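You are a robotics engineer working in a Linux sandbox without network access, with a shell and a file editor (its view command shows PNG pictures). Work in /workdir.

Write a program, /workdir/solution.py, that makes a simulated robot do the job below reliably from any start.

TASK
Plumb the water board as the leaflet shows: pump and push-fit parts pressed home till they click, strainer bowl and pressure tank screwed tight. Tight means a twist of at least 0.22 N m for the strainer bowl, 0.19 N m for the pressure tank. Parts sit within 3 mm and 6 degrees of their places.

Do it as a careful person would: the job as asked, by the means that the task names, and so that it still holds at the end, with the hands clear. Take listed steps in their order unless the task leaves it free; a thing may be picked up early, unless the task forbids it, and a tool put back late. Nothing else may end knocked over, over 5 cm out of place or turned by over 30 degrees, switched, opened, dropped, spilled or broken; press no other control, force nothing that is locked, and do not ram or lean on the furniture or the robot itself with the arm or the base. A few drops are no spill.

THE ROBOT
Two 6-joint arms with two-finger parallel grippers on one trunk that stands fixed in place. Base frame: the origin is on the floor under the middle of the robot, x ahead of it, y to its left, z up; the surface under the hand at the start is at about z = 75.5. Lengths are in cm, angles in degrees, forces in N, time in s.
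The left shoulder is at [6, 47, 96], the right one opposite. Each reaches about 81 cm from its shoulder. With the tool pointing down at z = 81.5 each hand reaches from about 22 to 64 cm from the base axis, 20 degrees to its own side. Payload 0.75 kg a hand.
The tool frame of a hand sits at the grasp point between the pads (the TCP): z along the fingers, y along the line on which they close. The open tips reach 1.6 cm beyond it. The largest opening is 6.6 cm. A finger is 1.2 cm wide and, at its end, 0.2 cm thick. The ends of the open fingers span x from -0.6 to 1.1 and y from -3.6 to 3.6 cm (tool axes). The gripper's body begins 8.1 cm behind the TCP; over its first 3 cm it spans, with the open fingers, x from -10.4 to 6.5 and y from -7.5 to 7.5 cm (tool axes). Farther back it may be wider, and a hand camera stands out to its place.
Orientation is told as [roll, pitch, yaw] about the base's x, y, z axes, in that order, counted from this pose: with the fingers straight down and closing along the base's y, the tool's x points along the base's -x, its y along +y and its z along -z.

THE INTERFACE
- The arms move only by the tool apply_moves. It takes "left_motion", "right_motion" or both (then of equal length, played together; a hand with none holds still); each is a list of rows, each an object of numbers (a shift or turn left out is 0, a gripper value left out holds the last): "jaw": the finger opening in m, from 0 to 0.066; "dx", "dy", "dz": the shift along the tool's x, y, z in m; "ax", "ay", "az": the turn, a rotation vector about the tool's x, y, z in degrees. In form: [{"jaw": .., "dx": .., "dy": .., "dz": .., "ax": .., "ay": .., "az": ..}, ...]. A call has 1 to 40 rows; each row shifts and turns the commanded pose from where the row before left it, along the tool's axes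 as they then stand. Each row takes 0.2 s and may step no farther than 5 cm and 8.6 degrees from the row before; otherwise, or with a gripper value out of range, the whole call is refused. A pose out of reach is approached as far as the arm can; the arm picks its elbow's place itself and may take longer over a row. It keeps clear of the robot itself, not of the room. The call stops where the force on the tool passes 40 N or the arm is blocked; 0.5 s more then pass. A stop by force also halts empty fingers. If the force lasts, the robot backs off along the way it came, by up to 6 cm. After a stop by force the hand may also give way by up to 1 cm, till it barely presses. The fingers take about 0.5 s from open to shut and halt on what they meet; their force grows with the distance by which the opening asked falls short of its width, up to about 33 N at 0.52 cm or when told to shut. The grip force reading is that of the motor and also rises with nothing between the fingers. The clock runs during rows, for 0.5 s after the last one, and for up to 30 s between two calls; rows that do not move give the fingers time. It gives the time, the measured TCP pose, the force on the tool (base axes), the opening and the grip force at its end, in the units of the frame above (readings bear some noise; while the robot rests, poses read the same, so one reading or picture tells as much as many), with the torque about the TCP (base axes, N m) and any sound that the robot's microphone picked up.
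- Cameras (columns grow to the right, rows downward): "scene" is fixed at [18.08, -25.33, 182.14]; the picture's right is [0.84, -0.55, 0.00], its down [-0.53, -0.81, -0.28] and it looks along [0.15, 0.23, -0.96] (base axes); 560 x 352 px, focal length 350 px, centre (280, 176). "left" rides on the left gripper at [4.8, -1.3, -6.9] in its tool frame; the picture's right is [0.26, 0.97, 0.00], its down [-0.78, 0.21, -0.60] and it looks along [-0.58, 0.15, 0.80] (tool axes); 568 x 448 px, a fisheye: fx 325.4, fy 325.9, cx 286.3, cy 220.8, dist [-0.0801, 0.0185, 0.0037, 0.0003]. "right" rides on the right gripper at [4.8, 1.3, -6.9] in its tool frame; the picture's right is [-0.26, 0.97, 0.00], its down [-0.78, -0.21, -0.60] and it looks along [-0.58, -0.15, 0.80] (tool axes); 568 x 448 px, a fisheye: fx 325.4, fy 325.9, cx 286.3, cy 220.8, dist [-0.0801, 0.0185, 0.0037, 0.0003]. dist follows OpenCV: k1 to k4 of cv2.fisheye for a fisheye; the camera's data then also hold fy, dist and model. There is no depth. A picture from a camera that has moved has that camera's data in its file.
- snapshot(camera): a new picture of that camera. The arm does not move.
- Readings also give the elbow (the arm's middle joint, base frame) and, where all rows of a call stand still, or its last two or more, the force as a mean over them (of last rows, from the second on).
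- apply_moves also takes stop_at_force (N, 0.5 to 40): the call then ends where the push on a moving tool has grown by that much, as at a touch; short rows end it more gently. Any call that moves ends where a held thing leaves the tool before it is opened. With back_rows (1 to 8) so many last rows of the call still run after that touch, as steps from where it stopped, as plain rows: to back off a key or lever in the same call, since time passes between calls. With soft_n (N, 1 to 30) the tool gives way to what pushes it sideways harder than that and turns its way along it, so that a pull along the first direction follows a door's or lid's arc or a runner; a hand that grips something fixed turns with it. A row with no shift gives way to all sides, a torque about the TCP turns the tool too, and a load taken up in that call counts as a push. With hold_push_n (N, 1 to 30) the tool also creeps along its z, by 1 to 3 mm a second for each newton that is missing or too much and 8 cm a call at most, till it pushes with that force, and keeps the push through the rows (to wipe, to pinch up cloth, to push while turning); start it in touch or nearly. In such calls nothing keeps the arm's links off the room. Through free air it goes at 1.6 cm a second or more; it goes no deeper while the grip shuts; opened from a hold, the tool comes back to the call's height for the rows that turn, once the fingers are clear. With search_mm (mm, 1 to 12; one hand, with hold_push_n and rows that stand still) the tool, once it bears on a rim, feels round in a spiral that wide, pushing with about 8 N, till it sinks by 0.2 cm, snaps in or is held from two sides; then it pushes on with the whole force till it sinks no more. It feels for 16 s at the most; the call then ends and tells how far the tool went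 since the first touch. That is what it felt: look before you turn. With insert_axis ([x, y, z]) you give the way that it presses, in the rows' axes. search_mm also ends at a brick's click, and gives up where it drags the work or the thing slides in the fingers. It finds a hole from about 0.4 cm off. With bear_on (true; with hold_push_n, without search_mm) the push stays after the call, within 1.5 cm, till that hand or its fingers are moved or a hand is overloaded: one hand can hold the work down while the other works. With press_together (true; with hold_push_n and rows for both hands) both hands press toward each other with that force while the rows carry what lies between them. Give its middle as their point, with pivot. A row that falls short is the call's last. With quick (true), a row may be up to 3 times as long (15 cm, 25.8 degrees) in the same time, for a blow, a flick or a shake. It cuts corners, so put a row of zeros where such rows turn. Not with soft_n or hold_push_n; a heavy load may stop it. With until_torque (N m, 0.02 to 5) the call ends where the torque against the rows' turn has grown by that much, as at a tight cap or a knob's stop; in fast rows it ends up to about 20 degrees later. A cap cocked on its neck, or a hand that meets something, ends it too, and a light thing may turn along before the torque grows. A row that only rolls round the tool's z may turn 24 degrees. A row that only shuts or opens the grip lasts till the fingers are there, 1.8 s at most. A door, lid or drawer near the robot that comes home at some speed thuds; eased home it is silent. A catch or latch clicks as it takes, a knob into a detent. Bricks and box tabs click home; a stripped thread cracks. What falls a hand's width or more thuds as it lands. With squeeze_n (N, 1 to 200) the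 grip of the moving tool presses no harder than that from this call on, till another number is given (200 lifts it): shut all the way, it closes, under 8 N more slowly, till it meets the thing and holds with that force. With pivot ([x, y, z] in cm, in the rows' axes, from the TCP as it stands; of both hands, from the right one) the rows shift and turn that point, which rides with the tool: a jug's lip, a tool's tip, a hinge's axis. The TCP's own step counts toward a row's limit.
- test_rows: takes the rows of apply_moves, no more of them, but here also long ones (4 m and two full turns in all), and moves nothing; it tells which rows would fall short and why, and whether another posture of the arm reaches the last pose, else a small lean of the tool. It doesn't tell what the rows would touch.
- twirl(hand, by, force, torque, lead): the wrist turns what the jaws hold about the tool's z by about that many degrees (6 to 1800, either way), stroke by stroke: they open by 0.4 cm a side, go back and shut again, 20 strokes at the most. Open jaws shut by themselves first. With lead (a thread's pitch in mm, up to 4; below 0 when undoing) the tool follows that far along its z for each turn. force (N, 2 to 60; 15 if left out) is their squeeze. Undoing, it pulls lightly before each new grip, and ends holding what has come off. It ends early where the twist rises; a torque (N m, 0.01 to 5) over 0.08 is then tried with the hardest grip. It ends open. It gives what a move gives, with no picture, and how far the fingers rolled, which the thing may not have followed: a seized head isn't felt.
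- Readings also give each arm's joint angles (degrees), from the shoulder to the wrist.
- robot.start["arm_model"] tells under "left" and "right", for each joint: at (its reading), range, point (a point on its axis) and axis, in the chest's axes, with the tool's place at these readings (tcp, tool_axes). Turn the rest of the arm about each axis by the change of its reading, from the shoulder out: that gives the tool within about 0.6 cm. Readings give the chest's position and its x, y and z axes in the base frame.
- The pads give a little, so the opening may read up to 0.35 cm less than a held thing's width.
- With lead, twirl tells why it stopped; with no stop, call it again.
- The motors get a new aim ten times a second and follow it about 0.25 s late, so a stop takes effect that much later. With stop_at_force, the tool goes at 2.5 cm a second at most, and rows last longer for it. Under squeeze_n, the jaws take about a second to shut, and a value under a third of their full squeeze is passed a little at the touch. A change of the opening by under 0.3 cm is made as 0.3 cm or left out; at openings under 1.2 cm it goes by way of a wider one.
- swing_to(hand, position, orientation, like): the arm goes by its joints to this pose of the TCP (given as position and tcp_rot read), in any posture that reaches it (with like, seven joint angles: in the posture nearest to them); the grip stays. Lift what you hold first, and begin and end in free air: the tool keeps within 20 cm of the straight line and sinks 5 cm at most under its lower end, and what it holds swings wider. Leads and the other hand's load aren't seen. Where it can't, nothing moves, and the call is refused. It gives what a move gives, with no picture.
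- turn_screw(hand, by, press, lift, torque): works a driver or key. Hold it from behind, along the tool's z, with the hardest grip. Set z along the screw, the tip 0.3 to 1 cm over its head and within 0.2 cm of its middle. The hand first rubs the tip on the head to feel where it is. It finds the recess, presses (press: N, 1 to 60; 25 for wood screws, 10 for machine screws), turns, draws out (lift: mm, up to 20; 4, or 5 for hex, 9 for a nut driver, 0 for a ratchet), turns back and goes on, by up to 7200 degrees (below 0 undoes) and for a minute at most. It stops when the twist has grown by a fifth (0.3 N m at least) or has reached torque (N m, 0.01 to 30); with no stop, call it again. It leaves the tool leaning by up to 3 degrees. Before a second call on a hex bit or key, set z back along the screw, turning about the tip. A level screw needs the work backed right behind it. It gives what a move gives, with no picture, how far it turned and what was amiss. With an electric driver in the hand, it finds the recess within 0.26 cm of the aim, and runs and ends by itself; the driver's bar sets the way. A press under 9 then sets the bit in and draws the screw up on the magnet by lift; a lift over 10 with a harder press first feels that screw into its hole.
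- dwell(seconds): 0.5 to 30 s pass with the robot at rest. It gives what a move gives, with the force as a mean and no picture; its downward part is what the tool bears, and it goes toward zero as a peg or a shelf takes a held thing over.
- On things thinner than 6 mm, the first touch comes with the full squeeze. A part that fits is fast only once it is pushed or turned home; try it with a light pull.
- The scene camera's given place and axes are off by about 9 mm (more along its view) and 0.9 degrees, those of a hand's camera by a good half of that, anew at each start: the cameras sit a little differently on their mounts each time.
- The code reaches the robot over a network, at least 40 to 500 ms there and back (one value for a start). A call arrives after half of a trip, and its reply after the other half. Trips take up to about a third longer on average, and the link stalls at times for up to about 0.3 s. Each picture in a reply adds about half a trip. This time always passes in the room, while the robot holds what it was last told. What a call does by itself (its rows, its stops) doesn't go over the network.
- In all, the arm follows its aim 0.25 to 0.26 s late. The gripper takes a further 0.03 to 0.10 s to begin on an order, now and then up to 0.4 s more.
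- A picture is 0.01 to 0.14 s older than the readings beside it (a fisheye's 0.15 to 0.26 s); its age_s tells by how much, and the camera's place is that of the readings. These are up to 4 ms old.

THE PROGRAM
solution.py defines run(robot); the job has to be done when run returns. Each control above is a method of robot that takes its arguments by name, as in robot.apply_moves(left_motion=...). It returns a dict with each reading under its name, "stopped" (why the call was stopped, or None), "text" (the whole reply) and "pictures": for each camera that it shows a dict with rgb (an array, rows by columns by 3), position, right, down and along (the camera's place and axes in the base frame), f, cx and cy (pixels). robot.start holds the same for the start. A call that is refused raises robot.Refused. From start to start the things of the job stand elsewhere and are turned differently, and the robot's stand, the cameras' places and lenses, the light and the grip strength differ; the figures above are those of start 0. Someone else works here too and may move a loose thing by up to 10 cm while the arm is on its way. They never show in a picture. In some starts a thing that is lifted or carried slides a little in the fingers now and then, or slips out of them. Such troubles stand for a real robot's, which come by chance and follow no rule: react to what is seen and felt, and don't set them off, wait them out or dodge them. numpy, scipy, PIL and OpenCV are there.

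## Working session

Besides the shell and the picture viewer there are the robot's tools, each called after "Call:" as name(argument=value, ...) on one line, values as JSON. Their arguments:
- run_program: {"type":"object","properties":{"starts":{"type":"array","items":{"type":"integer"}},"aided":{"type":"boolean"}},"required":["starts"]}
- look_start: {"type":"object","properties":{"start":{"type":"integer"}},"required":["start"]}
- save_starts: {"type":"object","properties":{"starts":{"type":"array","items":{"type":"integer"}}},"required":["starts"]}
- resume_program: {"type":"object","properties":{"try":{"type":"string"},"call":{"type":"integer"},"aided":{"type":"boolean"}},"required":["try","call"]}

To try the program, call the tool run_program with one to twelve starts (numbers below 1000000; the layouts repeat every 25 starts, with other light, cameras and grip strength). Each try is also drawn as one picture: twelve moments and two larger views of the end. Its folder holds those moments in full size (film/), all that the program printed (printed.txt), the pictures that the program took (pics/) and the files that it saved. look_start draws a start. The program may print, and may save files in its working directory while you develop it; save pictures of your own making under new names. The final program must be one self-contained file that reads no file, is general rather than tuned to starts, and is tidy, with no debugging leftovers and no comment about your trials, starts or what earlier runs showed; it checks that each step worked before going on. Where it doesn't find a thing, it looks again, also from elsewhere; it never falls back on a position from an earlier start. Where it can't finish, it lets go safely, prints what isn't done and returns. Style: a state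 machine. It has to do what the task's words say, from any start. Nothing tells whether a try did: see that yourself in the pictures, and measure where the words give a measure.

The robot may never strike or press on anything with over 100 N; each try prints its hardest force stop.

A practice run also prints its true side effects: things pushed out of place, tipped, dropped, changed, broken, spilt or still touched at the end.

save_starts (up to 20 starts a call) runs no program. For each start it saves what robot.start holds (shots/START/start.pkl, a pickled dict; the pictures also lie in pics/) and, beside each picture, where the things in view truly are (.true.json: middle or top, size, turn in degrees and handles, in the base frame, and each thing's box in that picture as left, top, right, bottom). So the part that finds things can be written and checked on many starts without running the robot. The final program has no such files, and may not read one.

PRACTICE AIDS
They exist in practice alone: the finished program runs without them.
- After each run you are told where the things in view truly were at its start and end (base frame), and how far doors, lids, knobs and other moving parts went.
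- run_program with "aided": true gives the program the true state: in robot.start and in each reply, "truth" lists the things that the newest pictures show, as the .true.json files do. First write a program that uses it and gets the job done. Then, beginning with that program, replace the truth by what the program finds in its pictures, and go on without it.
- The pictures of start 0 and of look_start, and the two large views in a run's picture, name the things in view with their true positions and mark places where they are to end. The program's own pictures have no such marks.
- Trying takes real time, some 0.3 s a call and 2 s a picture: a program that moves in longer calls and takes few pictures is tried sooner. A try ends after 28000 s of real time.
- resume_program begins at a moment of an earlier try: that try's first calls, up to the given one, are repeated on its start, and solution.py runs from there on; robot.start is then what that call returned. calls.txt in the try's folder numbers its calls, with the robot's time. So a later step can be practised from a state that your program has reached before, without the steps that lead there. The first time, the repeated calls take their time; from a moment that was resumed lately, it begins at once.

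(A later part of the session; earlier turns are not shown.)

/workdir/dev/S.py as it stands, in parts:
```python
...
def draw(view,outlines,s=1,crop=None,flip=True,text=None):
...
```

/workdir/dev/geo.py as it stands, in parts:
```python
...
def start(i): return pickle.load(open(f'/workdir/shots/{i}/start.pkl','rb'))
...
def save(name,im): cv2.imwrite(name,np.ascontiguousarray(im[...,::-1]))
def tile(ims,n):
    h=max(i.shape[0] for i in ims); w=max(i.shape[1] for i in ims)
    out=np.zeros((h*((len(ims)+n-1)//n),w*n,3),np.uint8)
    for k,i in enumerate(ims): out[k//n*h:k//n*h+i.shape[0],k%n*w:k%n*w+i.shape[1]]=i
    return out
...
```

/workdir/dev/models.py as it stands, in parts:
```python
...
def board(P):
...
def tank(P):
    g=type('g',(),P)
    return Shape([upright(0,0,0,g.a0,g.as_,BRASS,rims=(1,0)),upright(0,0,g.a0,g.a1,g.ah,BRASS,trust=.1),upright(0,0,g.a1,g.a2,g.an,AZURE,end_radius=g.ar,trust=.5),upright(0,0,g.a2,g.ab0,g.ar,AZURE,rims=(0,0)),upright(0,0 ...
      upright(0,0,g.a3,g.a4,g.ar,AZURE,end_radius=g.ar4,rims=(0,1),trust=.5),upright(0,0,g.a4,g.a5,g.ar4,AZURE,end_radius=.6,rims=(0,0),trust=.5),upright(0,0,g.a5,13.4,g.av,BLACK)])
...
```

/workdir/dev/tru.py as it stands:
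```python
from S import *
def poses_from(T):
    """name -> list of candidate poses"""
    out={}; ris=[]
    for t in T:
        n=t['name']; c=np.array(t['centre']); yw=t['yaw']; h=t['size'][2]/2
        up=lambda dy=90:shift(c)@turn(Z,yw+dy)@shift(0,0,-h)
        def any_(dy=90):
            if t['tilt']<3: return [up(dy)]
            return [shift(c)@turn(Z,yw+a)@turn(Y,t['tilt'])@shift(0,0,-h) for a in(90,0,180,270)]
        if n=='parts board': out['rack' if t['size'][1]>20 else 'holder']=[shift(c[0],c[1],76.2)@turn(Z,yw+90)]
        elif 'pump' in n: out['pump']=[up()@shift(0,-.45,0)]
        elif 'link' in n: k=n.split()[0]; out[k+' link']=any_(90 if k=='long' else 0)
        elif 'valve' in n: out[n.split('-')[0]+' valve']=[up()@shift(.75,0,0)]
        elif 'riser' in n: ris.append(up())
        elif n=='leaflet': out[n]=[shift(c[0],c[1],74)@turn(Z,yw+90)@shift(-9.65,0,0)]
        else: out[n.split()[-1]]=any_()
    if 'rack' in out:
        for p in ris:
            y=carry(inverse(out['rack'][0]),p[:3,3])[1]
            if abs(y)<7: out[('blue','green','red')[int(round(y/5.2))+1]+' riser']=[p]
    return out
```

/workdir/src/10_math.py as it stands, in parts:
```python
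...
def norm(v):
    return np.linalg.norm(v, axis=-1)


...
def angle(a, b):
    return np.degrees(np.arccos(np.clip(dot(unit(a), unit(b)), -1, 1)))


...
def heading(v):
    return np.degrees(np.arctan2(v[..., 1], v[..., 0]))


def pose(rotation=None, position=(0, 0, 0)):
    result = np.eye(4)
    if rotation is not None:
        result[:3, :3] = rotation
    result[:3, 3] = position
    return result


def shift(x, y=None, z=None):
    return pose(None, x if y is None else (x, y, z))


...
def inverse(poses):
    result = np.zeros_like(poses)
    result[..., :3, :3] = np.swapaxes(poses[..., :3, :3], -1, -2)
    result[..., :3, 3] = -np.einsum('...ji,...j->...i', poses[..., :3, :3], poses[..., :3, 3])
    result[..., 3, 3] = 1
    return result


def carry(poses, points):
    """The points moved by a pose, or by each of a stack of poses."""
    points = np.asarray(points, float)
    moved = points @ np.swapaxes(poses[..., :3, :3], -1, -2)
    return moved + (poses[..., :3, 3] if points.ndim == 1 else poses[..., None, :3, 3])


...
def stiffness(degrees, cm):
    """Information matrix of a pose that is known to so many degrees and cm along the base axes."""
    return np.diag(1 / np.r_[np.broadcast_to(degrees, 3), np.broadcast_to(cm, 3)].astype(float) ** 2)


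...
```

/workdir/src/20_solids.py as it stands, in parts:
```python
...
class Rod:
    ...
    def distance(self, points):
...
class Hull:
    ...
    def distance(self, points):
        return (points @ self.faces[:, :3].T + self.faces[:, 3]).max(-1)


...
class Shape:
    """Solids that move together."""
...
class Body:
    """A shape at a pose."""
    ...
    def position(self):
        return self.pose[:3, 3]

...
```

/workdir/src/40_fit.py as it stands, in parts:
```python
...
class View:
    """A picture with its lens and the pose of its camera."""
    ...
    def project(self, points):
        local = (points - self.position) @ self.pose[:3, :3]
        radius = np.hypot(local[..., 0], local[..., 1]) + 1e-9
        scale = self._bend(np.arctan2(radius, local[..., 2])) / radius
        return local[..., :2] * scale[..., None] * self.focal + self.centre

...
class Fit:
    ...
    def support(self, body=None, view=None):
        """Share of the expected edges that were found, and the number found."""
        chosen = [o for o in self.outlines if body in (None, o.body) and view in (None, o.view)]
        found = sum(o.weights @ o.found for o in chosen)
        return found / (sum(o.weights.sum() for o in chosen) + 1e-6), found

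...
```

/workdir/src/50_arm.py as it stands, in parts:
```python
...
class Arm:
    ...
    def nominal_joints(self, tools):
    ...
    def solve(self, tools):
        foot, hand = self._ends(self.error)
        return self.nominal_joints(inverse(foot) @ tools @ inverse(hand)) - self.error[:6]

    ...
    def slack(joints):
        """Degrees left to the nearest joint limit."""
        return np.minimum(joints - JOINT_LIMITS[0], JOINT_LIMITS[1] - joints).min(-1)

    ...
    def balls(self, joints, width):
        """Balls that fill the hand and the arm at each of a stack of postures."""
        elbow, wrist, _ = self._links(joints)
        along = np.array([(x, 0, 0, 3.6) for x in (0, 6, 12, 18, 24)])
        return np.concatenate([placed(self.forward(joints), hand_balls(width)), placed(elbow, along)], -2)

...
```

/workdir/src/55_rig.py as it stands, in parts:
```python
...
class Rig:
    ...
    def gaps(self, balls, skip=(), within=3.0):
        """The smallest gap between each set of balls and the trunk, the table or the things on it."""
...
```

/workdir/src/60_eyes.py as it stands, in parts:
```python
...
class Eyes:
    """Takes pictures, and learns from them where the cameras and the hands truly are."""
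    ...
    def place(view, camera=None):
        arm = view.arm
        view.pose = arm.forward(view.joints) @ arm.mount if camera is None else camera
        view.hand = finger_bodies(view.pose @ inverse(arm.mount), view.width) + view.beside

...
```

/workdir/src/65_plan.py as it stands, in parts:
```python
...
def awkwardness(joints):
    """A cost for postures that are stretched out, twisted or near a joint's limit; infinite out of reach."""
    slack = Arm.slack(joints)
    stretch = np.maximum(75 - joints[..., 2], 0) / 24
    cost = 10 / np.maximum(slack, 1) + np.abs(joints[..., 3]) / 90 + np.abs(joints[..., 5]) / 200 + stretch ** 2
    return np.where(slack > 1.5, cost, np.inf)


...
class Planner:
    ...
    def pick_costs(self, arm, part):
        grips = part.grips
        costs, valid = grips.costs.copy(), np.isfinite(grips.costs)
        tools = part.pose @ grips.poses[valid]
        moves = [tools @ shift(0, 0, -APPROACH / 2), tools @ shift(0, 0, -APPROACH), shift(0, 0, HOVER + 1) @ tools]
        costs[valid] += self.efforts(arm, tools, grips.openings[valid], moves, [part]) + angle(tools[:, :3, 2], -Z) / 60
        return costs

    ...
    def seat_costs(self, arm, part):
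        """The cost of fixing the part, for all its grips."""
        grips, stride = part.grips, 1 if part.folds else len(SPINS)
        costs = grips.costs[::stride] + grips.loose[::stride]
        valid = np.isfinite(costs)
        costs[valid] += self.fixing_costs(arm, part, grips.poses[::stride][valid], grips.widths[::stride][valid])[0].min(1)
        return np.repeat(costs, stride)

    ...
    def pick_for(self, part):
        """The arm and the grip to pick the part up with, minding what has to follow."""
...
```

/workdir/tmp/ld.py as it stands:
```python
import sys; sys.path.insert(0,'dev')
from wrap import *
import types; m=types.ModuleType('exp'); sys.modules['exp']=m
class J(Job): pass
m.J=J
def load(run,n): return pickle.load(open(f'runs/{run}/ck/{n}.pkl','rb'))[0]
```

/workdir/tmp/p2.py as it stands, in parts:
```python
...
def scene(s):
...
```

View /workdir/runs/033_start17/film.png

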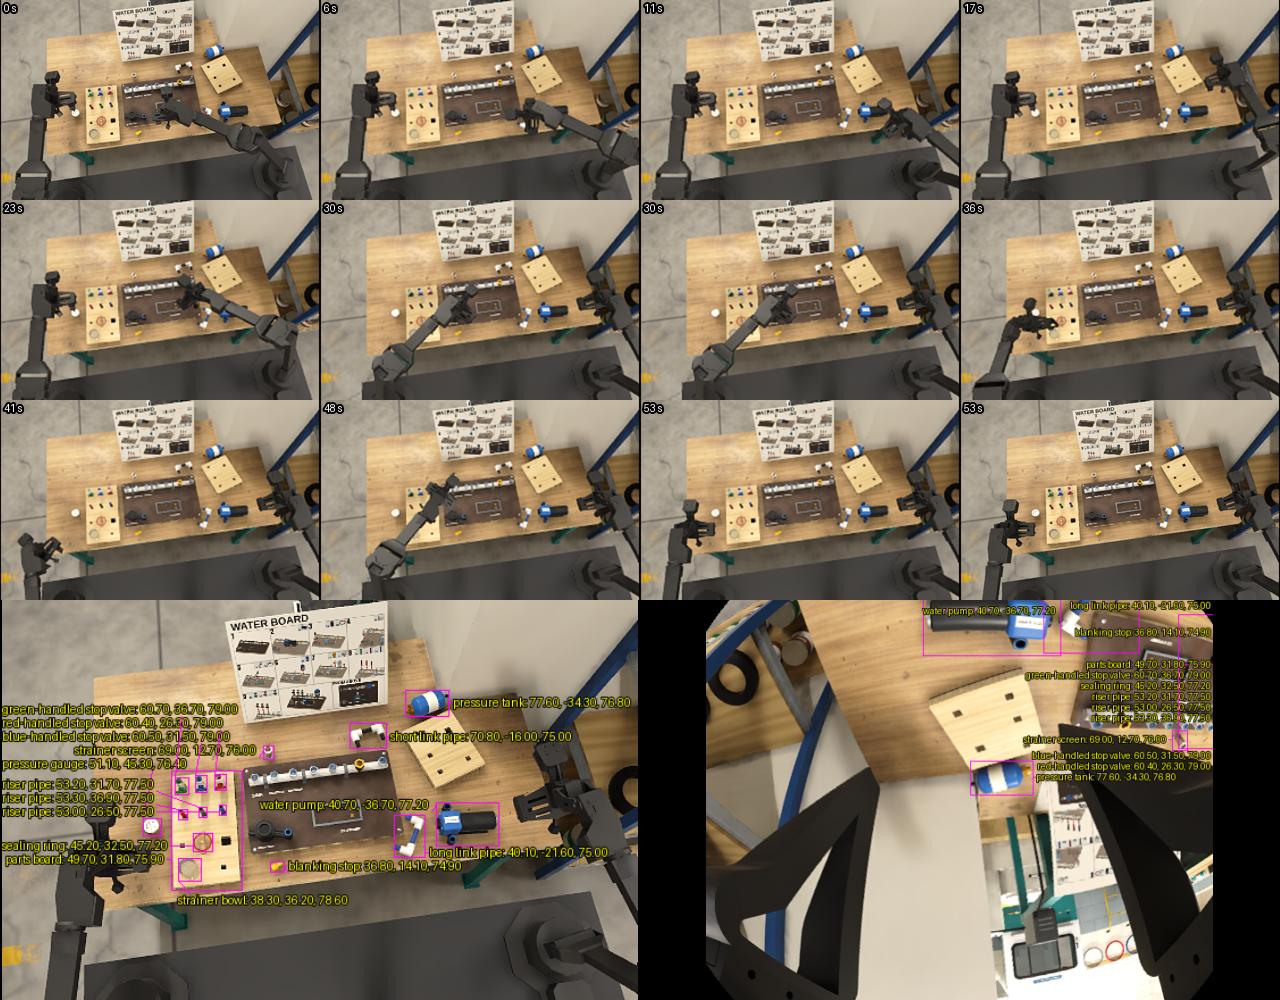

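```bash
cd /workdir && ls runs/033_start17 runs/033_start17/pics | head -70; ls runs/033_start17/film; cat tmp/lf.py; cat dev/geo.py
```

```text
runs/033_start17:
calls.txt
ck
film
film.png
fits
log.txt
moves.txt
pics
printed.txt
solution.py

runs/033_start17/pics:
000_left.json
000_left.png
000_right.json
000_right.png
000_scene.json
000_scene.png
001_right.json
001_right.png
004_right.json
004_right.png
007_right.json
007_right.png
009_right.json
009_right.png
012_right.json
012_right.png
014_right.json
014_right.png
017_right.json
017_right.png
019_right.json
019_right.png
021_right.json
021_right.png
024_right.json
024_right.png
026_left.json
026_left.png
030_left.json
030_left.png
032_left.json
032_left.png
035_left.json
035_left.png
037_left.json
037_left.png
040_left.json
040_left.png
042_left.json
042_left.png
044_left.json
044_left.png
047_left.json
047_left.png
049_left.json
049_left.png
00_0s.png
01_6s.png
02_11s.png
03_17s.png
04_23s.png
05_30s.png
06_30s.png
07_36s.png
08_41s.png
09_48s.png
10_53s.png
11_53s.png
import sys; sys.path.insert(0,'dev')
from S import *
from tru import poses_from
ims=[]
for s in (3,0):
    rig,e,V,T=pickle.load(open(f'tmp/sv{s}.pkl','rb'))
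    P=poses_from(T); b=Body('leaflet',leaflet_shape(),P['leaflet'][0])
    for i in (18,19,9,8):
        v=V[i]; im=v.rgb.copy()
        for p in v.project(carry(b.pose,b.shape.edges(v.position)[0])): cv2.circle(im,tuple(int(x) for x in p),1,(255,0,255),-1)
        ims.append(im[::-1,::-1])
save('tmp/a.png',tile(ims,4))
for s in range(12):
    rig,e,V,T=pickle.load(open(f'tmp/sv{s}.pkl','rb')); P=poses_from(T)
    print(s,[(n,np.round(carry(inverse(e.board.pose),P[n][0][:3,3])[:2],1),round(heading(P[n][0][:3,0]))) for n in('leaflet','rack','holder')])
import numpy as np, cv2, json, pickle
from scipy.spatial.transform import Rotation as Rot
def camR(c): return np.array([c['right'],c['down'],c['along']],float).T
def proj(c,P,R=None,p=None):
    R=camR(c) if R is None else R; p=np.array(c['position']) if p is None else p
    q=(np.asarray(P,float)-p)@R
    if c.get('model')=='fisheye':
        r=np.hypot(q[...,0],q[...,1])+1e-12; th=np.arctan2(r,q[...,2]); k=c['dist']; t2=th*th
        d=th*(1+t2*(k[0]+t2*(k[1]+t2*(k[2]+t2*k[3]))))/r
        return np.stack([c['f']*d*q[...,0]+c['cx'],c['fy']*d*q[...,1]+c['cy']],-1)
    return np.stack([c['f']*q[...,0]/q[...,2]+c['cx'],c['f']*q[...,1]/q[...,2]+c['cy']],-1)
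def ortho(c,z,x0,x1,y0,y1,s):
    xs=np.arange(x1,x0,-1/s); ys=np.arange(y1,y0,-1/s)
    P=np.stack(np.broadcast_arrays(xs[:,None],ys[None,:],z),-1)
    uv=proj(c,P).astype(np.float32)
    return cv2.remap(c['rgb'],uv[...,0],uv[...,1],cv2.INTER_CUBIC)
def start(i): return pickle.load(open(f'/workdir/shots/{i}/start.pkl','rb'))
def truth(i):
    d={}
    for c in ['scene','left','right']:
        for t in json.load(open(f'/workdir/shots/{i}/pics/000_{c}.true.json'))['things']:
            d[(t['name'],tuple(t['centre']))]=t
    return list(d.values())
def save(name,im): cv2.imwrite(name,np.ascontiguousarray(im[...,::-1]))
def tile(ims,n):
    h=max(i.shape[0] for i in ims); w=max(i.shape[1] for i in ims)
    out=np.zeros((h*((len(ims)+n-1)//n),w*n,3),np.uint8)
    for k,i in enumerate(ims): out[k//n*h:k//n*h+i.shape[0],k%n*w:k%n*w+i.shape[1]]=i
    return out
def calls(run):
    out=[]; f=open(f'/workdir/runs/{run}/calls.pkl','rb')
    try:
        while True: out.append(pickle.load(f))
    except Exception: return out
```

```bash
cd /workdir && cat > tmp/p3.py <<'EOF'
from p2 import *
def why(job,p):
    rig,pl=job.rig,job.planner
    print('  ',p.name,'at',p.middle,'axis',p.pose[:3,2],'board',carry(inverse(job.board.pose),p.middle))
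    for arm in rig.arms:
        g=p.grips; valid=np.isfinite(g.costs); tools=p.pose@g.poses[valid]
        q=arm.solve(tools); reach=np.isfinite(awkwardness(q))
        q2=arm.solve(tools@shift(0,0,-APPROACH)); q3=arm.solve(shift(0,0,4)@tools)
        r2=reach&(arm.slack(q2)>-1)&(arm.slack(q3)>-1)
        msg=f'     {arm.side}: valid {valid.sum()} reach {reach.sum()} moves {r2.sum()} picks {np.isfinite(pl.pick_costs(arm,p)).sum()} seats {np.isfinite(pl.seat_costs(arm,p)).sum()}'
        if r2.any():
            idx=np.flatnonzero(r2); best=[]
            for i in idx:
                b=arm.balls(q[i],g.openings[valid][i])
                best.append(rig.gaps(b,[p]))
            i=idx[np.argmax(best)]; b=arm.balls(q[i],g.openings[valid][i])
            d={o.name:(o.distance(b[:,:3],9.)-b[:,3]).min() for o in rig.bodies if o is not p and o.pose is not None}; d['table']=(b[:,2]-b[:,3]-74).min()
            msg+=f' bestgap {max(best):.2f} tilt {angle(tools[i][:3,2],-Z):.0f} '+str({k:round(float(v),2) for k,v in d.items() if v<0.5})
        print(msg)
for s in eval(sys.argv[1]):
    job=scene(s)
    if job is None: continue
    print(s,job.board.position)
    for p in job.parts:
        if p.pose is None: print('  ',p.name,'None'); 
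        else:
          try: job.planner.pick_for(p)
          except Trouble: why(job,p)
        p.pose=job.board.pose@p.seat
EOF
(python3 tmp/p3.py '[0,2,4,6,12,13,14,15]' > tmp/o1 2>&1 &  python3 tmp/p3.py 'range(16,24)' > tmp/o2 2>&1; wait); cat tmp/o1 tmp/o2 | grep -v "reach 0 moves 0"
```

```text
0 [42.53 -0.18 75.5 ]
   stop at [52.7  47.49 74.52] axis [-0.59 -0.81 -0.  ] board [ 9.96 47.72 -0.98]
     left: valid 2376 reach 575 moves 562 picks 0 seats 0 bestgap 0.02 tilt 0 {'table': 0.02}
   gauge None
2 [52.83 -5.01 75.5 ]
   ring at [42.51 30.1  76.33] axis [0. 0. 1.] board [-10.32  35.11   0.83]
     left: valid 1368 reach 503 moves 476 picks 0 seats 468 bestgap -0.60 tilt 0 {'rack': -0.6}
   bowl at [ 70.56 -12.43  74.9 ] axis [-0.95  0.3   0.  ] board [17.73 -7.42 -0.6 ]
   tank at [40.53  8.62 74.85] axis [0.97 0.25 0.  ] board [-12.3   13.63  -0.65]
     left: valid 3564 reach 689 moves 679 picks 0 seats 0 bestgap -0.32 tilt 50 {'board': -0.12, 'table': -0.32}
     right: valid 3564 reach 174 moves 171 picks 0 seats 1368 bestgap -0.32 tilt 50 {'board': -0.12, 'table': -0.32}
   stop at [50.76 40.33 76.07] axis [-0. -0.  1.] board [-2.07 45.34  0.57]
     left: valid 2376 reach 643 moves 619 picks 365 seats 0 bestgap 2.13 tilt 0 {}
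   gauge at [57.69 26.63 77.12] axis [0. 0. 1.] board [ 4.86 31.63  1.62]
     left: valid 2196 reach 404 moves 393 picks 219 seats 0 bestgap 1.09 tilt 0 {}
4 [48.27  0.48 75.5 ]
   screen at [64.79  4.81 75.97] axis [-0.  0.  1.] board [16.56  4.18  0.47]
     left: valid 2736 reach 6 moves 3 picks 0 seats 648 bestgap -2.04 tilt 50 {'board': -2.04}
   ring at [35.44 35.99 76.56] axis [0. 0. 1.] board [-12.52  35.62   1.06]
     left: valid 1368 reach 494 moves 460 picks 0 seats 468 bestgap -0.40 tilt 0 {'rack': -0.4, 'blue valve': 0.17}
   bowl at [ 71.5 -28.   75. ] axis [ 1.    0.03 -0.  ] board [ 22.99 -28.69  -0.5 ]
     right: valid 1368 reach 39 moves 38 picks 0 seats 36 bestgap -0.09 tilt 40 {'table': -0.09}
   short link at [ 66.56 -15.03  74.94] axis [-0.92  0.38  0.  ] board [ 18.16 -15.68  -0.56]
     right: valid 2542 reach 54 moves 52 picks 0 seats 72 bestgap -0.30 tilt 41 {'board': 0.29, 'holder': 0.26, 'table': -0.3}
   tank at [61.58 13.83 74.79] axis [-0.54 -0.84  0.  ] board [13.43 13.23 -0.71]
     left: valid 3564 reach 187 moves 187 picks 0 seats 0 bestgap -1.50 tilt 20 {'board': -1.11, 'table': -1.5}
   stop at [45.84 46.76 76.13] axis [-0. -0.  1.] board [-2.03 46.29  0.63]
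     left: valid 2376 reach 677 moves 631 picks 363 seats 0 bestgap 2.19 tilt 0 {}
6 [43.39  9.95 75.5 ]
   ring at [37.01 47.58 76.34] axis [ 0. -0.  1.] board [-6.41 37.63  0.84]
     left: valid 1368 reach 486 moves 454 picks 0 seats 468 bestgap -0.58 tilt 0 {'rack': -0.58}
   bowl at [ 57.79 -13.27  76.52] axis [-0.  0.  1.] board [ 14.42 -23.21   1.02]
     right: valid 1368 reach 169 moves 168 picks 85 seats 0 bestgap 1.68 tilt 20 {}
   tank at [31.95 27.72 74.95] axis [0.53 0.85 0.  ] board [-11.45  17.77  -0.55]
     left: valid 3564 reach 1541 moves 1334 picks 0 seats 864 bestgap -0.87 tilt 14 {'board': -0.78, 'ring': -0.05, 'long link': 0.11, 'bowl': -0.36, 'table': -0.87}
   stop at [60.08 25.   75.8 ] axis [-0.  0.  1.] board [16.68 15.07  0.3 ]
     left: valid 2376 reach 378 moves 374 picks 179 seats 0 bestgap 1.86 tilt 0 {}
12 [43.02  0.2  75.5 ]
   ring at [42.79 34.34 76.92] axis [ 0. -0.  1.] board [-0.12 34.15  1.42]
     left: valid 1368 reach 513 moves 477 picks 0 seats 468 bestgap 0.02 tilt 0 {'rack': 0.02}
13 [48.13  5.13 75.5 ]
   ring at [43.33 38.14 76.92] axis [0. 0. 1.] board [-4.89 33.01  1.42]
     left: valid 1368 reach 512 moves 476 picks 0 seats 468 bestgap -0.01 tilt 0 {'rack': -0.01}
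   tank at [ 71.67 -32.68  76.67] axis [-0.11  0.99 -0.  ] board [ 23.65 -37.74   1.17]
     right: valid 3564 reach 154 moves 147 picks 0 seats 1404 bestgap -0.37 tilt 31 {'wall': -0.24, 'holder': -0.37, 'table': -0.15}
   stop at [71.48 37.   74.61] axis [-0.41 -0.91  0.  ] board [23.26 31.94 -0.89]
     left: valid 2376 reach 86 moves 85 picks 0 seats 0 bestgap -0.53 tilt 30 {'green valve': -0.19, 'table': -0.53}
14 [48.25  3.98 75.5 ]
   short link at [68.2   9.03 74.93] axis [-0.98  0.18  0.  ] board [19.86  5.41 -0.57]
   tank at [ 72.19 -34.4   76.84] axis [ 0.14  0.99 -0.  ] board [ 24.62 -37.94   1.34]
     right: valid 3564 reach 135 moves 134 picks 0 seats 1332 bestgap -0.78 tilt 40 {'wall': -0.11, 'holder': -0.78, 'table': -0.3}
   stop at [72.65 30.32 74.77] axis [ 0.51  0.86 -0.  ] board [23.92 26.78 -0.73]
     left: valid 2376 reach 55 moves 55 picks 0 seats 0 bestgap -0.43 tilt 31 {'red valve': 0.44, 'table': -0.43}
15 [47.6   0.03 75.5 ]
   short link at [ 66.27 -19.05  74.95] axis [-0.42 -0.91  0.  ] board [ 18.61 -19.13  -0.55]
     right: valid 2542 reach 75 moves 75 picks 0 seats 80 bestgap -0.10 tilt 22 {'board': 0.41, 'table': -0.1}
   tank at [ 71.03 -38.5   76.7 ] axis [-0.1 -1.  -0. ] board [ 23.3  -38.61   1.2 ]
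     right: valid 3564 reach 195 moves 193 picks 0 seats 1548 bestgap -0.10 tilt 31 {'wall': 0.42, 'holder': 0.16, 'table': -0.1}
   stop at [76.19 42.11 74.64] axis [ 0.97 -0.26 -0.  ] board [28.73 41.99 -0.86]
     left: valid 2376 reach 42 moves 41 picks 0 seats 0 bestgap -0.03 tilt 40 {'table': -0.03}
16 [47.93 -0.1  75.5 ]
   ring at [49.27 37.65 76.89] axis [0. 0. 1.] board [ 1.29 37.76  1.39]
     left: valid 1368 reach 497 moves 472 picks 0 seats 504 bestgap -0.03 tilt 0 {'rack': -0.03}
   tank at [ 71.82 -40.3   76.71] axis [ 0.5   0.87 -0.  ] board [ 23.94 -40.16   1.21]
     right: valid 3564 reach 197 moves 192 picks 0 seats 1512 bestgap -0.68 tilt 30 {'wall': -0.68, 'holder': -0.63, 'table': -0.04}
17 [53.05 -0.28 75.5 ]
   short link at [ 73.26 -15.87  74.85] axis [-0.87 -0.12  0.47] board [ 20.21 -15.59  -0.65]
   tank at [ 77.82 -34.58  76.7 ] axis [ 0.25 -0.97 -0.  ] board [ 24.77 -34.3    1.2 ]
   gauge at [51.11 44.96 76.89] axis [-0. -0.  1.] board [-1.93 45.24  1.39]
     left: valid 2196 reach 560 moves 533 picks 353 seats 0 bestgap 3.00 tilt 0 {}
18 [ 48.22 -15.54  75.5 ]
   tank at [ 72.79 -26.63  76.75] axis [-0.06 -1.   -0.  ] board [ 24.65 -10.9    1.25]
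     right: valid 3564 reach 69 moves 63 picks 0 seats 1620 bestgap -0.05 tilt 31 {'table': -0.05}
   stop at [71.32 15.98 74.7 ] axis [-0.39 -0.92 -0.  ] board [22.87 31.7  -0.8 ]
   gauge at [42.49 32.83 76.81] axis [-0.  0.  1.] board [-6.09 48.33  1.31]
     left: valid 2196 reach 584 moves 538 picks 382 seats 0 bestgap 3.00 tilt 0 {}
19 [48.3   4.82 75.5 ]
   tank at [ 75.89 -32.12  76.84] axis [ 0.99  0.13 -0.01] board [ 27.64 -36.91   1.34]
     right: valid 3564 reach 60 moves 58 picks 0 seats 1296 bestgap -0.82 tilt 65 {'wall': -0.68, 'holder': -0.82, 'table': -0.54}
20 [47.87  4.74 75.5 ]
   short link at [ 65.75 -11.51  74.93] axis [-0.88  0.47  0.  ] board [ 17.87 -16.27  -0.57]
     right: valid 2542 reach 37 moves 36 picks 0 seats 42 bestgap -0.31 tilt 41 {'board': 0.26, 'table': -0.31}
   tank at [ 72.07 -35.46  76.64] axis [-0.01  1.   -0.  ] board [ 24.17 -40.22   1.14]
     right: valid 3564 reach 134 moves 131 picks 0 seats 1332 bestgap -0.89 tilt 41 {'wall': -0.81, 'holder': -0.89, 'table': -0.54}
21 [ 48.05 -15.09  75.5 ]
   gauge at [68.37  6.83 76.53] axis [-0.  0.  1.] board [20.27 21.97  1.03]
22 [48.67  4.63 75.5 ]
   ring at [43.86 37.66 76.96] axis [ 0. -0.  1.] board [-4.87 33.03  1.46]
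     left: valid 1368 reach 511 moves 475 picks 0 seats 468 bestgap 0.01 tilt 0 {'rack': 0.01}
   short link at [ 66.03 -15.28  74.98] axis [ 0.9   0.44 -0.  ] board [ 17.4  -19.87  -0.52]
     right: valid 2542 reach 204 moves 200 picks 0 seats 42 bestgap 0.02 tilt 30 {'holder': 0.02, 'table': 0.13}
   tank at [ 67.87 -30.2   76.77] axis [-0.07 -1.   -0.  ] board [ 19.27 -34.79   1.27]
     right: valid 3564 reach 265 moves 259 picks 0 seats 1260 bestgap -0.48 tilt 20 {'holder': -0.48, 'table': 0.48}
   stop at [63.29 15.32 74.77] axis [-0.68 -0.73  0.04] board [14.6  10.72 -0.73]
     left: valid 2376 reach 121 moves 118 picks 0 seats 0 bestgap -0.28 tilt 21 {'board': 0.03, 'table': -0.28}
23 [53.65  0.2  75.5 ]
   short link at [ 69.75 -18.08  74.89] axis [-0.95  0.31  0.  ] board [ 16.07 -18.31  -0.61]
     right: valid 2542 reach 32 moves 30 picks 0 seats 42 bestgap -0.40 tilt 35 {'holder': -0.09, 'table': -0.4}
   stop at [58.54 22.61 74.69] axis [ 0.78  0.63 -0.  ] board [ 4.93 22.4  -0.81]
     left: valid 2376 reach 323 moves 320 picks 0 seats 0 bestgap -0.46 tilt 22 {'board': -0.46, 'rack': -0.44, 'table': -0.33}
   gauge at [41.88 50.61 76.73] axis [-0.03 -0.04  1.  ] board [-11.68  50.42   1.23]
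     left: valid 2196 reach 585 moves 531 picks 370 seats 0 bestgap 2.91 tilt 3 {}
```

```bash
cd /workdir && python3 - <<'EOF'
import pickle
s=pickle.load(open('shots/0/start.pkl','rb'))
for j in s['arm_model']['right']['joints']: print(j)
EOF
cat > tmp/l1.py <<'EOF'
from p2 import *
for s in range(25):
    T={}
    for c in ('scene','left','right'):
        for t in json.load(open(glob.glob(f'shots/{s}/pics/*{c}.true.json')[0]))['things']: T[(t['name'],tuple(t['centre']))]=t
    o=[]
    for t in T.values():
        c=np.array(t['centre']); d=[norm(c[:2]-(6,y)) for y in (47,-47)]
        if min(d)>62 and 'board' not in t['name'] and 'leaflet' not in t['name']: o.append(f"{t['name'].split()[-2 if 'link' in t['name'] else -1]}({c[0]:.0f},{c[1]:.0f}) {'lr'[np.argmin(d)]}{min(d):.1f} t{t['tilt']}")
    print(s,' | '.join(o))
EOF
python3 tmp/l1.py
```

```text
0 tank(65,-24) r63.0 t90
1 gauge(76,28) l72.8 t0 | stop(72,41) l65.8 t90
2 link(71,-12) r73.4 t90 | valve(65,27) l62.5 t0 | valve(65,22) l64.5 t0
3 screen(66,7) l72.4 t0 | valve(58,12) l62.8 t0
4 screen(64,4) l72.5 t0 | link(66,-16) r67.9 t90 | link(71,-29) r67.2 t90 | stop(64,18) l65.1 t90
5 screen(64,12) l68.1 t0 | tank(70,-32) r66.0 t90 | gauge(68,35) l63.0 t0 | valve(58,12) l62.8 t0
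6 
7 link(69,-13) r71.7 t0 | tank(75,-21) r73.7 t90 | gauge(76,34) l71.2 t0
8 screen(65,12) l68.7 t0 | tank(72,-29) r68.1 t90 | gauge(67,26) l64.3 t0
9 link(66,-19) r66.1 t90 | tank(75,-31) r70.6 t90
10 screen(77,32) l72.5 t0 | tank(64,-14) r66.5 t96 | gauge(66,27) l63.1 t0
11 link(67,-17) r67.8 t0 | link(73,-33) r68.3 t90 | stop(71,47) l64.6 t90
12 link(60,-12) r64.3 t90
13 link(63,-11) r67.1 t0 | tank(72,-33) r67.1 t90 | stop(71,37) l65.8 t90
14 link(68,10) l72.1 t90 | tank(72,-33) r67.9 t90 | stop(72,32) l67.3 t90
15 link(67,-19) r66.8 t90 | tank(71,-39) r65.6 t90 | gauge(66,15) l67.5 t0 | stop(76,42) l70.2 t90
16 link(68,-12) r70.7 t90 | tank(72,-40) r66.1 t90
17 screen(69,13) l71.7 t0 | link(71,-16) r71.8 t90 | tank(78,-34) r72.7 t90
18 link(69,-43) r63.1 t90 | tank(73,-26) r69.9 t90 | stop(71,17) l71.4 t90
19 tank(75,-32) r70.3 t96
20 link(66,-11) r69.9 t90 | tank(72,-35) r67.0 t90
21 screen(71,-19) r70.6 t0 | tank(71,-36) r66.0 t90 | gauge(68,7) l73.9 t0
22 screen(64,22) l63.5 t0 | link(65,-15) r67.0 t90 | tank(67,-30) r63.6 t90 | stop(63,16) l64.7 t90
23 link(69,-18) r69.3 t90
24 link(68,-43) r62.5 t0 | tank(68,-23) r66.1 t90 | gauge(63,-7) r69.3 t90 | valve(59,12) l64.0 t0Traceback (most recent call last):
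  File "<stdin>", line 3, in <module>
KeyError: 'joints'
```

```bash
cd /workdir && python3 - <<'EOF'
import pickle
s=pickle.load(open('shots/0/start.pkl','rb'))
print(s['arm_model']['right'])
EOF
grep -i "wall" -r tmp/*.py | head
```

```text
{'at': [56.6, 38.97, 0.0, 48.25, 0.02, 93.7, 56.42], 'range': [[-175.0, 175.0], [-104.0, 70.0], [0.0, 0.0], [2.0, 178.0], [-175.0, 175.0], [-105.0, 126.0], [-175.0, 175.0]], 'point': [[6.0, -47.0, -4.81], [6.0, -47.0, 0.0], [6.0, -47.0, 0.0], [18.94, -27.38, 19.58], [29.94, -10.71, 20.54], [35.43, -2.37, 21.03], [35.34, -2.51, 10.56]], 'axis': [[0.0, 0.0, 1.0], [-0.8348, 0.5506, 0.0], [0.0, 0.0, 0.0], [-0.8348, 0.5506, 0.0], [0.5499, 0.8338, 0.0484], [-0.8348, 0.5505, 0.0003], [-0.0092, -0.0134, -0.9999]], 'slides': [False, False, False, False, False, False, False], 'tcp': [35.26, -2.64, 1.06], 'tool_axes': [[-1.0, -0.0022, 0.0084], [-0.0023, 0.9999, -0.0134], [-0.0084, -0.0134, -0.9999]]}
tmp/p1.py:    rig.bodies=[b,Body('wall',wall_shape(),b.pose),Body('rack',rack_shape(),F['rack']),Body('holder',holder_shape(),F['holder']),Body('leaflet',leaflet_shape(),F['leaflet'])]+PARTS
tmp/t3.py:    known=[b,Body('wall',wall_shape(),b.pose)]; sv=Survey(V,known); out=[]
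```

```bash
cd /workdir && cat > tmp/v1.py <<'EOF'
from p2 import *
ims=[]
for s in eval(sys.argv[1]):
    job=scene(s); d=glob.glob(f'runs/033_start{s}')[0]
    for n in eval(sys.argv[2]):
        f=sorted(glob.glob(d+'/pics/*_right.png'))[n]; c=json.load(open(f[:-3]+'json')); c['rgb']=cv2.imread(f)[...,::-1].copy()
        v=View(c); arm=job.rig.right; v.arm=arm; v.joints=arm.nominal_joints(v.pose@inverse(arm.stated_mount)); v.width=6.6; v.beside=[]; Eyes.place(v)
        im=v.rgb.copy()
        w=carry(job.board.pose,[(25.5,y,-1.5) for y in np.arange(-70,-38,.5)]+[(x,-38,-1.5) for x in np.arange(25.5,45,.5)]+[(25.5,-38,z) for z in np.arange(-1.5,15,.5)])
        for p in v.project(w): cv2.circle(im,tuple(int(x) for x in p),1,(255,0,255),-1)
        ims.append(im[::-1,::-1])
save('tmp/a.png',tile(ims,3))
EOF
python3 tmp/v1.py '[16,19,20]' '[7,8]'
```

```text
(no output)
```

View /workdir/tmp/a.png

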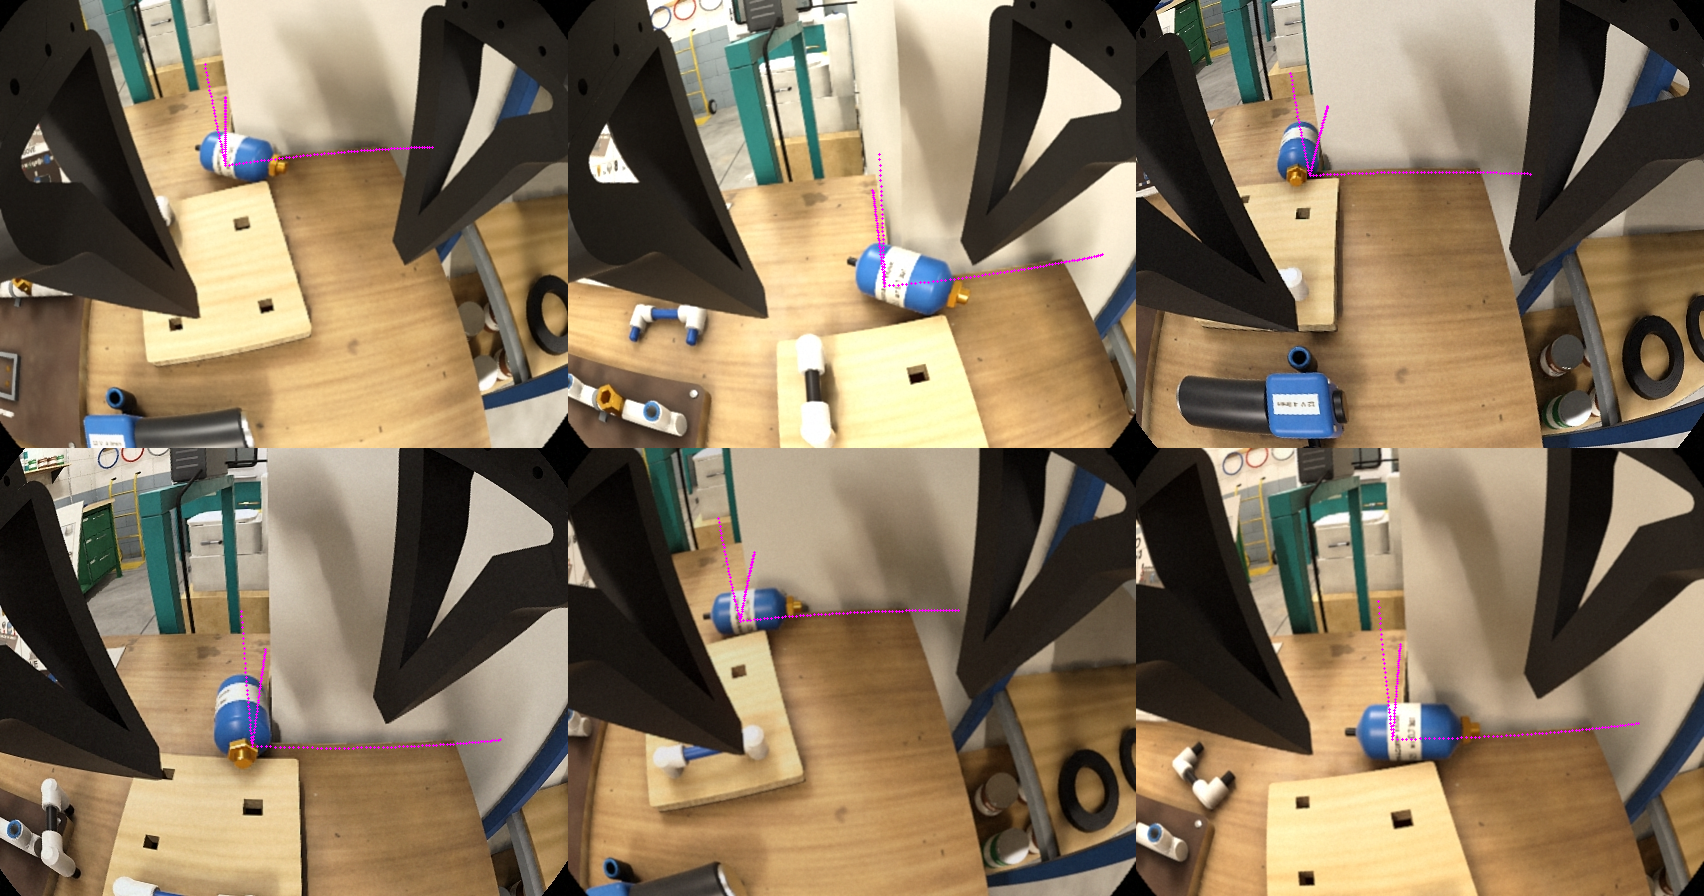

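```bash
cd /workdir && cat > tmp/v2.py <<'EOF'
from p2 import *
ims=[]
for s in eval(sys.argv[1]):
    job=scene(s); d=glob.glob(f'runs/033_start{s}')[0]; tank=[p for p in job.parts if p.name==sys.argv[3]][0]
    for n in eval(sys.argv[2]):
        f=sorted(glob.glob(d+'/pics/*_right.png'))[n]; c=json.load(open(f[:-3]+'json')); c['rgb']=cv2.imread(f)[...,::-1].copy()
        v=View(c); arm=job.rig.right; v.arm=arm; v.joints=arm.nominal_joints(v.pose@inverse(arm.stated_mount)); v.width=6.6; v.beside=[]; Eyes.place(v)
        k=2.5; im=cv2.resize(v.rgb,None,fx=k,fy=k,interpolation=cv2.INTER_CUBIC)
        w=carry(job.board.pose,[(x,y,-1.5) for y in np.arange(-60,-38,1) for x in (25.5,26.5,27.5)]+[(x,y,-1.5) for x in np.arange(25.5,45,1) for y in(-38,-39)])
        for p in v.project(w): cv2.circle(im,tuple(int(x) for x in p*k),1,(255,0,255),-1)
        c=np.clip(v.project(tank.middle),(110,80),v.size-(110,80)); c=(c*k).astype(int)
        ims.append(im[c[1]-200:c[1]+200,c[0]-275:c[0]+275][::-1,::-1])
save('tmp/a.png',tile(ims,3))
EOF
python3 tmp/v2.py '[16,19,20]' '[6,7,8]' tank
```

```text
(no output)
```

View /workdir/tmp/a.png

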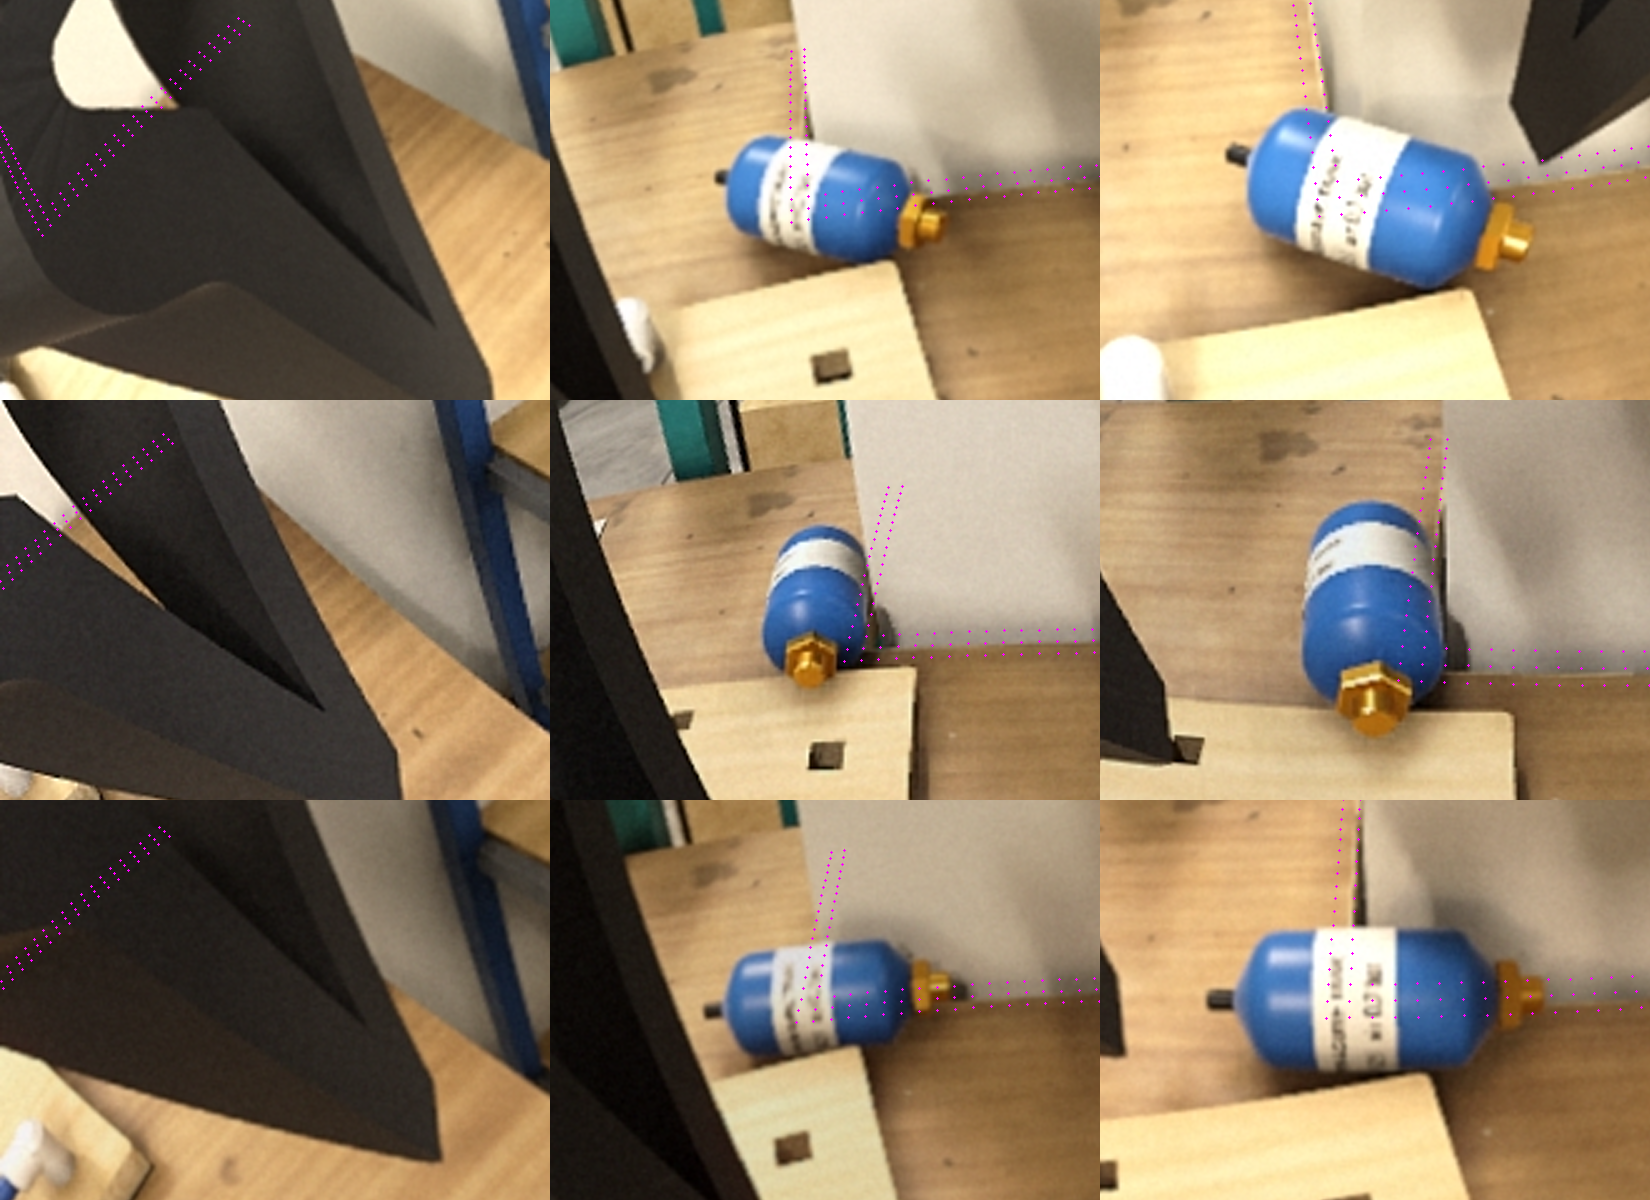

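```bash
cd /workdir && cat >> tmp/p2.py <<'EOF'
def views_of(job,d):
    out=[]
    for f in sorted(glob.glob(d+'/pics/*.png'))[3:]:
        side=f[:-4].split('_')[-1]; c=json.load(open(f[:-3]+'json')); c['rgb']=cv2.imread(f)[...,::-1].copy()
        v=View(c); arm=getattr(job.rig,side); v.arm=arm; v.joints=arm.nominal_joints(v.pose@inverse(arm.stated_mount)); v.width=6.6; v.beside=[]; Eyes.place(v); out.append(v)
    return out
EOF
cat > tmp/w1.py <<'EOF'
from p2 import *
ims=[]
for s in range(12,24):
    job=scene(s); V=views_of(job,f'runs/033_start{s}')[:10]
    w=Body('w',Shape([box((0,14),(-22,0),(0,14),(200,190,175))],0.5),shift(*carry(job.board.pose,(26.8,-39.5,-1.5))))
    others=[b for b in job.rig.bodies if b.name!='wall' and b.pose is not None]
    vs=[V[i] for i in (5,6,7,8)]
    fit=Fit(vs,[w],{w:stiffness((.01,.01,1),(1.5,1.5,.01))},others,spreads=(16,10,5,2.5,1.3))
    print(s,job.board.position[:2],round(heading(job.board.pose[:3,0]),1),carry(inverse(job.board.pose),w.position),w.position[:2]-job.board.position[:2],round(heading(w.pose[:3,0]),1),np.array(fit.support()))
    if s in(12,18,20): ims+=[draw(v,fit.outlines) for v in vs[1:]]
save('tmp/a.png',tile(ims,3))
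EOF
python3 tmp/w1.py
```

```text
12 [43.02  0.2 ] 0.2 [ 25.91 -39.09  -1.5 ] [ 26.04 -39.01] 0.6 [ 0.33 93.04]
13 [48.13  5.13] -0.2 [ 25.74 -40.12  -1.5 ] [ 25.62 -40.19] 0.2 [ 0.35 81.6 ]
14 [48.25  3.98] -1.0 [ 25.89 -40.11  -1.5 ] [ 25.16 -40.57] -0.2 [ 0.35 81.96]
15 [47.6   0.03] 0.2 [ 25.63 -39.95  -1.5 ] [ 25.76 -39.87] 2.0 [ 0.26 53.7 ]
16 [47.93 -0.1 ] -0.1 [ 25.6  -39.96  -1.5 ] [ 25.55 -40.  ] 1.6 [ 0.29 59.42]
17 [53.05 -0.28] 0.0 [ 25.8  -39.92  -1.5 ] [ 25.81 -39.91] 0.4 [ 0.35 75.17]
18 [ 48.22 -15.54] -0.4 [ 25.92 -38.76  -1.5 ] [ 25.64 -38.95] -0.1 [ 0.43 57.27]
19 [48.3   4.82] -0.1 [ 26.05 -40.18  -1.5 ] [ 26.01 -40.21] 0.1 [ 0.38 96.93]
20 [47.87  4.74] 0.0 [ 25.83 -40.09  -1.5 ] [ 25.86 -40.07] 0.4 [ 0.31 69.09]
21 [ 48.05 -15.09] -0.1 [ 25.87 -38.83  -1.5 ] [ 25.78 -38.89] 0.2 [ 0.45 58.07]
22 [48.67  4.63] -0.1 [ 25.88 -40.04  -1.5 ] [ 25.8  -40.09] 0.3 [ 0.35 94.2 ]
23 [53.65  0.2 ] 0.1 [ 25.77 -39.87  -1.5 ] [ 25.83 -39.83] 0.7 [ 0.32 70.76]
```

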